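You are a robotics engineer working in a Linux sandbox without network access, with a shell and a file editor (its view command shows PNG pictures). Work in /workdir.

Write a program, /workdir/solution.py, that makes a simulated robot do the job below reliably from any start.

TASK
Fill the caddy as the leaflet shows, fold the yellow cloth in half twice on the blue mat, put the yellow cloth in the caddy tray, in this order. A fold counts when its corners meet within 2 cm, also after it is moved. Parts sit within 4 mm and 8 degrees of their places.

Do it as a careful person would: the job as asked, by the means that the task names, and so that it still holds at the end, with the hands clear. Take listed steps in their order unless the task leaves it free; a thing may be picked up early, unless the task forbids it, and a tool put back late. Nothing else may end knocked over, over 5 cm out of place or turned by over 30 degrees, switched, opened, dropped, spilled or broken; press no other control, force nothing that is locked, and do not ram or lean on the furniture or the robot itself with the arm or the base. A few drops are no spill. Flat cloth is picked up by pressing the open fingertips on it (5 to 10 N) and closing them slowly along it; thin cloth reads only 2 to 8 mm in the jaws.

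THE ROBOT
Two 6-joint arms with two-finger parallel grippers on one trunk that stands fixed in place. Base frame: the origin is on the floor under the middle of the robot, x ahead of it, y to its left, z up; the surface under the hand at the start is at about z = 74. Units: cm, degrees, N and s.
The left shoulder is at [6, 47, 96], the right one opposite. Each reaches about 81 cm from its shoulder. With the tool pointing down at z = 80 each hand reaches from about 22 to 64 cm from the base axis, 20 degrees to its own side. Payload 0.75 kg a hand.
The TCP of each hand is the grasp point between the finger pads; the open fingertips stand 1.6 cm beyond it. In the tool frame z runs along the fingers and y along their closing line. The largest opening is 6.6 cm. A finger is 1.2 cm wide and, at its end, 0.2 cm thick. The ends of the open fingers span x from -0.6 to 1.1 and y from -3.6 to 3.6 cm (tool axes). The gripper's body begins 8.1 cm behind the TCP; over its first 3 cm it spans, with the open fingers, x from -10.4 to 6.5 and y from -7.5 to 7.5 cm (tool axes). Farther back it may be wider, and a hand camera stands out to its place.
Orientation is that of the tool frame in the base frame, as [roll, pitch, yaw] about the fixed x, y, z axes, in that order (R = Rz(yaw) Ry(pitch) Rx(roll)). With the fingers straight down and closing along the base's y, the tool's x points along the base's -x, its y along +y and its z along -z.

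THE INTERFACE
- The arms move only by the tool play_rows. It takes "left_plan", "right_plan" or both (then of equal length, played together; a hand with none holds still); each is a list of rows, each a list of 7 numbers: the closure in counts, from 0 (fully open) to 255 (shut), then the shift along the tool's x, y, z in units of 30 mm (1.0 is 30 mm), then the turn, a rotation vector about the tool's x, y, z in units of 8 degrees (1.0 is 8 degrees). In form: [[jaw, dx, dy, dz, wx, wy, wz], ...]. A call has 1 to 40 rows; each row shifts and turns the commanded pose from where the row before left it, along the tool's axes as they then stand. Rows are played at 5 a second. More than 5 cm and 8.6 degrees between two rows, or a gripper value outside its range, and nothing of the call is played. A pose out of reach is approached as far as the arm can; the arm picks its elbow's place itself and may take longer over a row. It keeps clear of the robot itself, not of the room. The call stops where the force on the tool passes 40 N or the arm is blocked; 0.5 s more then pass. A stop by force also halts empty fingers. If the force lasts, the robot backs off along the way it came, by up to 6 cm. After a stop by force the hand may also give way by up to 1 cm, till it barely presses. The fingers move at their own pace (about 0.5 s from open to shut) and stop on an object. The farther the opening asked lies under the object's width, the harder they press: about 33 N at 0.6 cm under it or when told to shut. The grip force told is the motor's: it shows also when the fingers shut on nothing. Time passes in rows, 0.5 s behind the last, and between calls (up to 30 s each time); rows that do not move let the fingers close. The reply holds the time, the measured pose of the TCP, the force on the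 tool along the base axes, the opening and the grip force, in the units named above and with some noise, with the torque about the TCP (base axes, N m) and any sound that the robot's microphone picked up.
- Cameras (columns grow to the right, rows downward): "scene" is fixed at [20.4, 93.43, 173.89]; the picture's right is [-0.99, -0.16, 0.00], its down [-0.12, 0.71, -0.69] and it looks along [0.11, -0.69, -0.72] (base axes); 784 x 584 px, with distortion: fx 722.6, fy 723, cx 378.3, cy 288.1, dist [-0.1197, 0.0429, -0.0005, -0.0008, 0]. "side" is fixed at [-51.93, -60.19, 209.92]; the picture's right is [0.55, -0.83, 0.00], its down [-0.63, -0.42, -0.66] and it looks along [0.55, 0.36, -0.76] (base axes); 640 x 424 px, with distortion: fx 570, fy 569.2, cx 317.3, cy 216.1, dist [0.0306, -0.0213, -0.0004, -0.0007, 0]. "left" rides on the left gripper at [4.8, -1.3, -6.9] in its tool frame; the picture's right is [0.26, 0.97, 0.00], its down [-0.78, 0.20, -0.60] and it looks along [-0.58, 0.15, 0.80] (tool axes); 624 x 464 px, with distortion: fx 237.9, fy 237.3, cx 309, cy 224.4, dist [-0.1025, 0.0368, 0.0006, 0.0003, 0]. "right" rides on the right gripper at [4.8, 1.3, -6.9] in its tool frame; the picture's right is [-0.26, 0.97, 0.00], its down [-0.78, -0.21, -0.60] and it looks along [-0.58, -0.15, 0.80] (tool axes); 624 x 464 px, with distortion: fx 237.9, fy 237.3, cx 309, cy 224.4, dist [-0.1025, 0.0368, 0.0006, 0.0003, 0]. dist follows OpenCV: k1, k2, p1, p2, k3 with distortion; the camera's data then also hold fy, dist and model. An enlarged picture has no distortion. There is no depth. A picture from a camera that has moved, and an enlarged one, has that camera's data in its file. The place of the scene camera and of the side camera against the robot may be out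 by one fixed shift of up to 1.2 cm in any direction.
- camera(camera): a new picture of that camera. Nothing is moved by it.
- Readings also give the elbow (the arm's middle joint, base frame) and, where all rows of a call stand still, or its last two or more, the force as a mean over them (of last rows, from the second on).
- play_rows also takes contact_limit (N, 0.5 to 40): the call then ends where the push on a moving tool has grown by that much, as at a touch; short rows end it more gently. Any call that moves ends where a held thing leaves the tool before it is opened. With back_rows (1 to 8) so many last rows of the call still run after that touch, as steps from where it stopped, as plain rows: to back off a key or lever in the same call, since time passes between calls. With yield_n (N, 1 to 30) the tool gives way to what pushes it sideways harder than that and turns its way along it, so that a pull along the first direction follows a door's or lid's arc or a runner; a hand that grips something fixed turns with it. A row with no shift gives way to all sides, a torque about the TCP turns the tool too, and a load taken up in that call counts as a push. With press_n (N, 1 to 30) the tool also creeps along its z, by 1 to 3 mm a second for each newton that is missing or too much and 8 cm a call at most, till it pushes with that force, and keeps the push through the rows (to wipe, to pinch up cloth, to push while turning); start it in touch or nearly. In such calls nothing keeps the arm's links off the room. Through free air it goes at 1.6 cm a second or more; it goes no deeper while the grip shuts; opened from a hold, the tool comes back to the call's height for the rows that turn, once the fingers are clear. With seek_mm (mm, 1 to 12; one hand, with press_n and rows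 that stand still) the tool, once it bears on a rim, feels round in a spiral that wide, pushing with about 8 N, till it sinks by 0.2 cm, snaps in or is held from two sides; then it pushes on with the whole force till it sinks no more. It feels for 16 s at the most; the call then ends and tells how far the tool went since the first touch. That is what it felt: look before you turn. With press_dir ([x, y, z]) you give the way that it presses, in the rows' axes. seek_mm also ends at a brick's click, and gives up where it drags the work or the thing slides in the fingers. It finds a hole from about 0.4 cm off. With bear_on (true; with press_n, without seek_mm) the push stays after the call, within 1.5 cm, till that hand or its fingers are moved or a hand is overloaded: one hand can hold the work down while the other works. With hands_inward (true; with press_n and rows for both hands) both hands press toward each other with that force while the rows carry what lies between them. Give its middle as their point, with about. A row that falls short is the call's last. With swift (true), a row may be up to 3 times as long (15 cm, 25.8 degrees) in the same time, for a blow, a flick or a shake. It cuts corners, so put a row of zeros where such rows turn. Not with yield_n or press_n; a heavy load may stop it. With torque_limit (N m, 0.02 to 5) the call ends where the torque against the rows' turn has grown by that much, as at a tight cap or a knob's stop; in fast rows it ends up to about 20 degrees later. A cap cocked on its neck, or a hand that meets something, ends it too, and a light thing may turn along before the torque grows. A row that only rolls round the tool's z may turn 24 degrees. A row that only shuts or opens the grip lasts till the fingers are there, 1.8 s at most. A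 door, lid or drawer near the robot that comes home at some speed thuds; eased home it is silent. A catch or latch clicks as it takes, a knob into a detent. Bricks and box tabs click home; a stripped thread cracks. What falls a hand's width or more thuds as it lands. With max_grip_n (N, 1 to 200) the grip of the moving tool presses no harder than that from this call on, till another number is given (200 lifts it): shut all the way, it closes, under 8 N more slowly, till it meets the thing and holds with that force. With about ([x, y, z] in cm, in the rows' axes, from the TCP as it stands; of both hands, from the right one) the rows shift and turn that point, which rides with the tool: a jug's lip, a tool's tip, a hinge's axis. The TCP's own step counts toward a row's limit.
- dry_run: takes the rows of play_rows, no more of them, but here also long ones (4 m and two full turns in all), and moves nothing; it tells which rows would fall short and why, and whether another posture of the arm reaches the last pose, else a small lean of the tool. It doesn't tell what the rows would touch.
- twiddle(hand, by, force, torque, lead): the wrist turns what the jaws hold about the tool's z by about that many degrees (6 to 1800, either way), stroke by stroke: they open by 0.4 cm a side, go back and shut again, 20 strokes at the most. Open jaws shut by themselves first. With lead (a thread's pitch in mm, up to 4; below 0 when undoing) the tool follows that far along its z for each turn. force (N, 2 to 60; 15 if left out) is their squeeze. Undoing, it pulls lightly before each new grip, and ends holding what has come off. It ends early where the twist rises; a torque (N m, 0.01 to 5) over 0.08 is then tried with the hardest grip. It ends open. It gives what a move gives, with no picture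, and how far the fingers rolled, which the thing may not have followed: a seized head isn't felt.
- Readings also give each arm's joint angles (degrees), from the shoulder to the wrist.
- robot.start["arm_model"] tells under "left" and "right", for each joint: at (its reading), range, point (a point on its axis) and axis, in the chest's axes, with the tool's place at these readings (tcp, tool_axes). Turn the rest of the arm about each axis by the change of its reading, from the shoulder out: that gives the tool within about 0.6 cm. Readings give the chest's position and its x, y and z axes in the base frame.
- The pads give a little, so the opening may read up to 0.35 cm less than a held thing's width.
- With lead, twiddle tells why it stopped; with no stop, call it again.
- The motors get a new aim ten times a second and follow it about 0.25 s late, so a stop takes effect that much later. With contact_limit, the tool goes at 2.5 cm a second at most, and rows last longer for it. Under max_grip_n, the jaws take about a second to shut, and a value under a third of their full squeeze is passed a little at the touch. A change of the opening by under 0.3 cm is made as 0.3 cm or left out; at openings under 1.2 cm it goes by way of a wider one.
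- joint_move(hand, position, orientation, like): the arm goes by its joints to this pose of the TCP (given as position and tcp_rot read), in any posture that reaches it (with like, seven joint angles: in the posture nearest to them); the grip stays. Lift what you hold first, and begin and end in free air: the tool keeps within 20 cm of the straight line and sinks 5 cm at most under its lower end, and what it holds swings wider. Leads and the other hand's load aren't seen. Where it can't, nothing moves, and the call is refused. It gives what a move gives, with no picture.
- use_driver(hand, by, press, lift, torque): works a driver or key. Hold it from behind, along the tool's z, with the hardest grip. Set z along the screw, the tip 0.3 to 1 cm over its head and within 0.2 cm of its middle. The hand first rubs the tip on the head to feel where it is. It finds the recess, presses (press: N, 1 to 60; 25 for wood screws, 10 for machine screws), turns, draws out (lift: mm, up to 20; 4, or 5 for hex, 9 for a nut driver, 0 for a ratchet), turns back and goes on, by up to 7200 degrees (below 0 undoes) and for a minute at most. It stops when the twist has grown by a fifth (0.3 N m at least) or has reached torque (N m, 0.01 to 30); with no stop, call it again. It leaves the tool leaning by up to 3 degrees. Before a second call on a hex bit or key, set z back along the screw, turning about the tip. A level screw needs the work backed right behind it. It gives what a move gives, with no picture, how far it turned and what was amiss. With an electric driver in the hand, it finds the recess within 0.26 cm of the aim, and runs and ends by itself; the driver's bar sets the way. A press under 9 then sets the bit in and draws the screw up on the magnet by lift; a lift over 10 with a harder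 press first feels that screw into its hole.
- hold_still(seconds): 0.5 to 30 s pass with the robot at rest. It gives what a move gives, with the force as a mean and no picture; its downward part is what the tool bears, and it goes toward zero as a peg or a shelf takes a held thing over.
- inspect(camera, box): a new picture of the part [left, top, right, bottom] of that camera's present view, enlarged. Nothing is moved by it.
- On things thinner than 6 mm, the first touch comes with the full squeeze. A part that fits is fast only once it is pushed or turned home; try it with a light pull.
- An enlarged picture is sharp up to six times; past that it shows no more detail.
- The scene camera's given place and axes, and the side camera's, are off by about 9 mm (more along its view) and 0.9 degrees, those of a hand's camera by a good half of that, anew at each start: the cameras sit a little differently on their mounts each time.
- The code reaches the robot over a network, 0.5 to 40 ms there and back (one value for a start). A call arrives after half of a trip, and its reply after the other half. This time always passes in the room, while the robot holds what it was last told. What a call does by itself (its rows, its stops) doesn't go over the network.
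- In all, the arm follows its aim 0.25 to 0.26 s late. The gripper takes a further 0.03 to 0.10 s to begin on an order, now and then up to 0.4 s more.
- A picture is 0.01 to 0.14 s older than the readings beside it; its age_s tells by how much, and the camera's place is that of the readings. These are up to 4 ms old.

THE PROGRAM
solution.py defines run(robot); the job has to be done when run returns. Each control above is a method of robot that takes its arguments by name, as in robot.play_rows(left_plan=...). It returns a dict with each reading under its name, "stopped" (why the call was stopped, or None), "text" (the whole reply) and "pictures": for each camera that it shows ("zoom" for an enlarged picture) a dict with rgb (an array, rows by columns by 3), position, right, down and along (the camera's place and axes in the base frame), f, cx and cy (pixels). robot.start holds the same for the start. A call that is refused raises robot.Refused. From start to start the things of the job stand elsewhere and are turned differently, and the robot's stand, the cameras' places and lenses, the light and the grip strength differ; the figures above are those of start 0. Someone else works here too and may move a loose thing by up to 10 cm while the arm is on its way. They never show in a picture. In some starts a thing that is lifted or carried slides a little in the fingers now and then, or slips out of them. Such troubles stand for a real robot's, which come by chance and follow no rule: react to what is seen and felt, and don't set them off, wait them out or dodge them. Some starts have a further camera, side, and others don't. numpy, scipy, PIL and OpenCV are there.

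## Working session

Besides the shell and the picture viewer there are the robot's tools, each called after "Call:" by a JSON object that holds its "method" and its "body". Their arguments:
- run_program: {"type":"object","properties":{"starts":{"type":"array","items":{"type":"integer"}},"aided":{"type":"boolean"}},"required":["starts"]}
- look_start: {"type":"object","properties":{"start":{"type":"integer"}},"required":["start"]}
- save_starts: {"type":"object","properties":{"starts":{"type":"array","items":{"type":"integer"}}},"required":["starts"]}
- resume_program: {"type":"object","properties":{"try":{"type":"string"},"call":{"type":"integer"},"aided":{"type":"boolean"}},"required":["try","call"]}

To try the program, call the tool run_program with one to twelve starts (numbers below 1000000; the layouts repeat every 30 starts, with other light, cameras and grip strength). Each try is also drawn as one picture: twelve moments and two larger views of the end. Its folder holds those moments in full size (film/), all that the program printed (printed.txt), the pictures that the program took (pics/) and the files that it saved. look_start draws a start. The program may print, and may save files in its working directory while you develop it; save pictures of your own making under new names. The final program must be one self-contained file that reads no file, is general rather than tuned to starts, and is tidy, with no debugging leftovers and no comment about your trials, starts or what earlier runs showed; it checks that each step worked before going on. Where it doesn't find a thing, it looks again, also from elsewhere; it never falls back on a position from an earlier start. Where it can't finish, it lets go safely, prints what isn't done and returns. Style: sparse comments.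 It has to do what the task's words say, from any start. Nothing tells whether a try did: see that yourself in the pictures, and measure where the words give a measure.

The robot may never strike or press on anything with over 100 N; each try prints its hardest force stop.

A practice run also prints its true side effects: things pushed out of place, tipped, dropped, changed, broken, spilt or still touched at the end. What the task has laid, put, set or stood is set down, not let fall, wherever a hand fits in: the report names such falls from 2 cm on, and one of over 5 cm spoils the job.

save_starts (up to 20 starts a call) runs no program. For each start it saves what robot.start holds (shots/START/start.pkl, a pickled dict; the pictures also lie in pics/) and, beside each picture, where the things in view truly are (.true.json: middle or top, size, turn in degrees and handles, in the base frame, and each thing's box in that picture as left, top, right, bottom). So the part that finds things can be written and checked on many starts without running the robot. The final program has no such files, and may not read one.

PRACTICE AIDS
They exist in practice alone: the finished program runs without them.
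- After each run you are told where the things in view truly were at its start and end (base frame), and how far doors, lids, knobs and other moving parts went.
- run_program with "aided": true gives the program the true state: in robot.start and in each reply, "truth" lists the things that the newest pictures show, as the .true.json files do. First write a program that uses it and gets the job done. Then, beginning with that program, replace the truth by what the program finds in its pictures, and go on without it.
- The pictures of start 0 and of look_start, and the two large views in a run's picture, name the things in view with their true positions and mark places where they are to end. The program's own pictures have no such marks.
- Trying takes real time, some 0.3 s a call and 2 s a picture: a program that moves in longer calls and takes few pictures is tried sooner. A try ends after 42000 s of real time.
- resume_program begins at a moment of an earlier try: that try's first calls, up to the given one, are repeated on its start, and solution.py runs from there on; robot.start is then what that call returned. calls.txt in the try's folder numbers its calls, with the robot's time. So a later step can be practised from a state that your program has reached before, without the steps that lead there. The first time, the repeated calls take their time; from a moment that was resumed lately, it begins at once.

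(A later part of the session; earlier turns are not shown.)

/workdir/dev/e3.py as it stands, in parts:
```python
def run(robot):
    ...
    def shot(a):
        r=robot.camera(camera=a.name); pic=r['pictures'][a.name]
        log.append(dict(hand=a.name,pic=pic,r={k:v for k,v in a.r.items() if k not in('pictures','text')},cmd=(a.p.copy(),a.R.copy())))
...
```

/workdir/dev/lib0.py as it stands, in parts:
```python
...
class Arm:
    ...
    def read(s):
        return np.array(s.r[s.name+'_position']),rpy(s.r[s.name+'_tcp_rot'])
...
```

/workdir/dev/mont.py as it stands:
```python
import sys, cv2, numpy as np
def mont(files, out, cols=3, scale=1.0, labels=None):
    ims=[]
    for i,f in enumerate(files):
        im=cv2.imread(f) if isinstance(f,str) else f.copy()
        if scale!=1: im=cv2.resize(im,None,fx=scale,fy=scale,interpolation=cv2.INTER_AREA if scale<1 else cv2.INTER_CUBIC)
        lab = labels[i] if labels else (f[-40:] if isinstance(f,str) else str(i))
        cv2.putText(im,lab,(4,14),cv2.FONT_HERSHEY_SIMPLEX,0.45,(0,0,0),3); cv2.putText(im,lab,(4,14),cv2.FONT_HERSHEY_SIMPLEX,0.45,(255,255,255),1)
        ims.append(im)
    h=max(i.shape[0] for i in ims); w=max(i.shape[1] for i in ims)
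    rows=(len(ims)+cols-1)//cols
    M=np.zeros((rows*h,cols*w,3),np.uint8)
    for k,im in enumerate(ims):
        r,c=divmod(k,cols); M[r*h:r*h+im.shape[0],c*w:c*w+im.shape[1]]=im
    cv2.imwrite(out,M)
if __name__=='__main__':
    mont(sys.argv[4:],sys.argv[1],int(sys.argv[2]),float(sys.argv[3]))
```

Call:
{"method": "run_program", "body": {"starts": [0,3,9], "aided": true}}

```text
start 0: the program ran to its end; ended at 118 s after 120 calls; force stops 0; side effects: none; picture: runs/006_start0/film.png
truly, at the start (base frame, cm): air duster middle [32.5, -5.3, 79.9], turned -26.0 degrees; putty pot middle [27.5, -19.3, 76.8], turned 145.0 degrees; screen spray middle [33.4, -12.1, 79.3], turned 169.0 degrees; swab tube middle [28.5, -10.8, 78.0], turned -97.0 degrees; keyboard brush middle [26.7, -27.7, 77.8], turned -112.0 degrees; yellow cloth middle [53.8, 16.8, 76.0], its own corners [[41.8, 19.5, 75.6], [45.9, 15.8, 74.3], [55.4, 5.0, 74.3], [58.7, 21.7, 77.6]], 29% lying open; blue mat top [50.5, 17.5, 74.2], turned -100.0 degrees; caddy tray top [46.5, -17.3, 74.4], turned -100.0 degrees; caddy middle [49.5, -17.8, 75.5], turned -100.0 degrees
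truly, at the end (base frame, cm): air duster middle [32.5, -5.3, 79.9], turned -26.0 degrees; putty pot middle [27.5, -19.3, 76.8], turned 145.0 degrees; screen spray middle [33.4, -12.1, 79.3], turned 169.0 degrees; swab tube middle [28.5, -10.8, 78.0], turned -97.0 degrees; keyboard brush middle [26.7, -27.7, 77.8], turned -112.0 degrees; yellow cloth middle [53.8, 16.8, 76.0], its own corners [[41.8, 19.5, 75.6], [45.9, 15.8, 74.3], [55.4, 5.0, 74.3], [58.7, 21.7, 77.6]], 29% lying open; blue mat top [50.5, 17.5, 74.2], turned -100.0 degrees; caddy tray top [46.5, -17.3, 74.4], turned -100.0 degrees; fan carton middle [50.7, 51.4, 75.2], turned -93.0 degrees; caddy middle [49.5, -17.8, 75.5], turned -100.0 degrees; white spares box right front ear middle [47.6, 60.8, 74.1], turned to -0.0 degrees (shut 90.0, open 0.0)
truly, parts that move: white spares box right front ear turns from 90 (shut) to 0 (open) degrees: -0 at the start, -0 to -0 on the way, -0 at the end; white spares box right side turns from 90 (shut) to 0 (open) degrees: 0 at the start, 0 to 0 on the way, 0 at the end

start 3: the program ran to its end; ended at 119 s after 120 calls; force stops 0; side effects: none; picture: runs/006_start3/film.png
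truly, at the start (base frame, cm): air duster middle [35.4, -9.6, 79.9], turned -48.0 degrees; putty pot middle [40.9, -32.1, 76.8], turned 31.0 degrees; screen spray middle [34.1, -31.0, 79.3], turned 139.0 degrees; swab tube middle [34.9, -16.8, 78.0], turned 86.0 degrees; keyboard brush middle [39.1, -23.8, 77.8], turned 15.0 degrees; yellow cloth middle [51.5, 12.3, 76.4], its own corners [[41.8, 14.9, 74.8], [46.1, 10.9, 74.3], [57.7, 3.2, 74.4], [49.9, 22.2, 74.3]], 22% lying open; blue mat top [48.1, 19.7, 74.2], turned -87.0 degrees; caddy tray top [52.1, -15.1, 74.4], turned -87.0 degrees; caddy middle [55.1, -14.9, 75.5], turned -87.0 degrees
truly, at the end (base frame, cm): air duster middle [35.4, -9.6, 79.9], turned -48.0 degrees; putty pot middle [40.9, -32.1, 76.8], turned 31.0 degrees; screen spray middle [34.1, -31.0, 79.3], turned 139.0 degrees; swab tube middle [34.9, -16.8, 78.0], turned 86.0 degrees; keyboard brush middle [39.1, -23.8, 77.8], turned 15.0 degrees; yellow cloth middle [51.5, 12.3, 76.4], its own corners [[41.8, 14.9, 74.8], [46.1, 10.9, 74.3], [57.7, 3.2, 74.4], [49.9, 22.2, 74.3]], 22% lying open; blue mat top [48.1, 19.7, 74.2], turned -87.0 degrees; caddy tray top [52.1, -15.1, 74.4], turned -87.0 degrees; fan carton middle [40.6, 52.8, 75.2], turned -80.0 degrees; white spares box right front ear middle [35.4, 61.2, 74.1], turned to -0.0 degrees (shut 90.0, open 0.0); paste carton middle [52.5, 54.0, 75.1], turned -3.0 degrees; white spares box right side middle [45.2, 61.8, 74.1], turned to 0.0 degrees (shut 90.0, open 0.0)
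truly, parts that move: white spares box right front ear turns from 90 (shut) to 0 (open) degrees: -0 at the start, -0 to -0 on the way, -0 at the end; white spares box right side turns from 90 (shut) to 0 (open) degrees: 0 at the start, 0 to 0 on the way, 0 at the end; white spares box right back ear turns from 90 (shut) to 0 (open) degrees: 0 at the start, 0 to 0 on the way, 0 at the end

start 9: the program ran to its end; ended at 115 s after 120 calls; force stops 0; side effects: none; picture: runs/006_start9/film.png
truly, at the start (base frame, cm): air duster middle [24.9, -11.7, 79.9], turned -30.0 degrees; putty pot middle [37.7, -28.2, 76.8], turned -150.0 degrees; screen spray middle [25.3, -19.0, 79.3], turned 174.0 degrees; swab tube middle [27.1, -1.4, 78.0], turned 94.0 degrees; keyboard brush middle [20.4, -18.8, 77.8], turned 150.0 degrees; yellow cloth middle [53.4, 17.8, 76.1], its own corners [[43.5, 21.0, 75.0], [48.2, 17.5, 74.3], [55.8, 6.9, 74.3], [60.3, 29.4, 74.3]], 29% lying open; blue mat top [46.0, 22.9, 74.2], turned -98.0 degrees; caddy tray top [43.0, -12.0, 74.4], turned -98.0 degrees; caddy middle [46.0, -12.5, 75.5], turned -98.0 degrees
truly, at the end (base frame, cm): air duster middle [24.9, -11.7, 79.9], turned -30.0 degrees; putty pot middle [37.7, -28.2, 76.8], turned -150.0 degrees; screen spray middle [25.3, -19.0, 79.3], turned 174.0 degrees; swab tube middle [27.1, -1.4, 78.0], turned 94.0 degrees; keyboard brush middle [20.4, -18.8, 77.8], turned 150.0 degrees; yellow cloth middle [53.4, 17.8, 76.1], its own corners [[43.5, 21.0, 75.0], [48.2, 17.5, 74.3], [55.8, 6.9, 74.3], [60.3, 29.4, 74.3]], 29% lying open; blue mat top [46.0, 22.9, 74.2], turned -98.0 degrees; caddy tray top [43.0, -12.0, 74.4], turned -98.0 degrees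; fan carton middle [45.3, 56.8, 75.2], turned -91.0 degrees; caddy middle [46.0, -12.5, 75.5], turned -98.0 degrees
truly, parts that move: white spares box right front ear turns from 90 (shut) to 0 (open) degrees: -0 at the start, -0 to -0 on the way, -0 at the end; white spares box right side turns from 90 (shut) to 0 (open) degrees: 0 at the start, 0 to 0 on the way, 0 at the end
```

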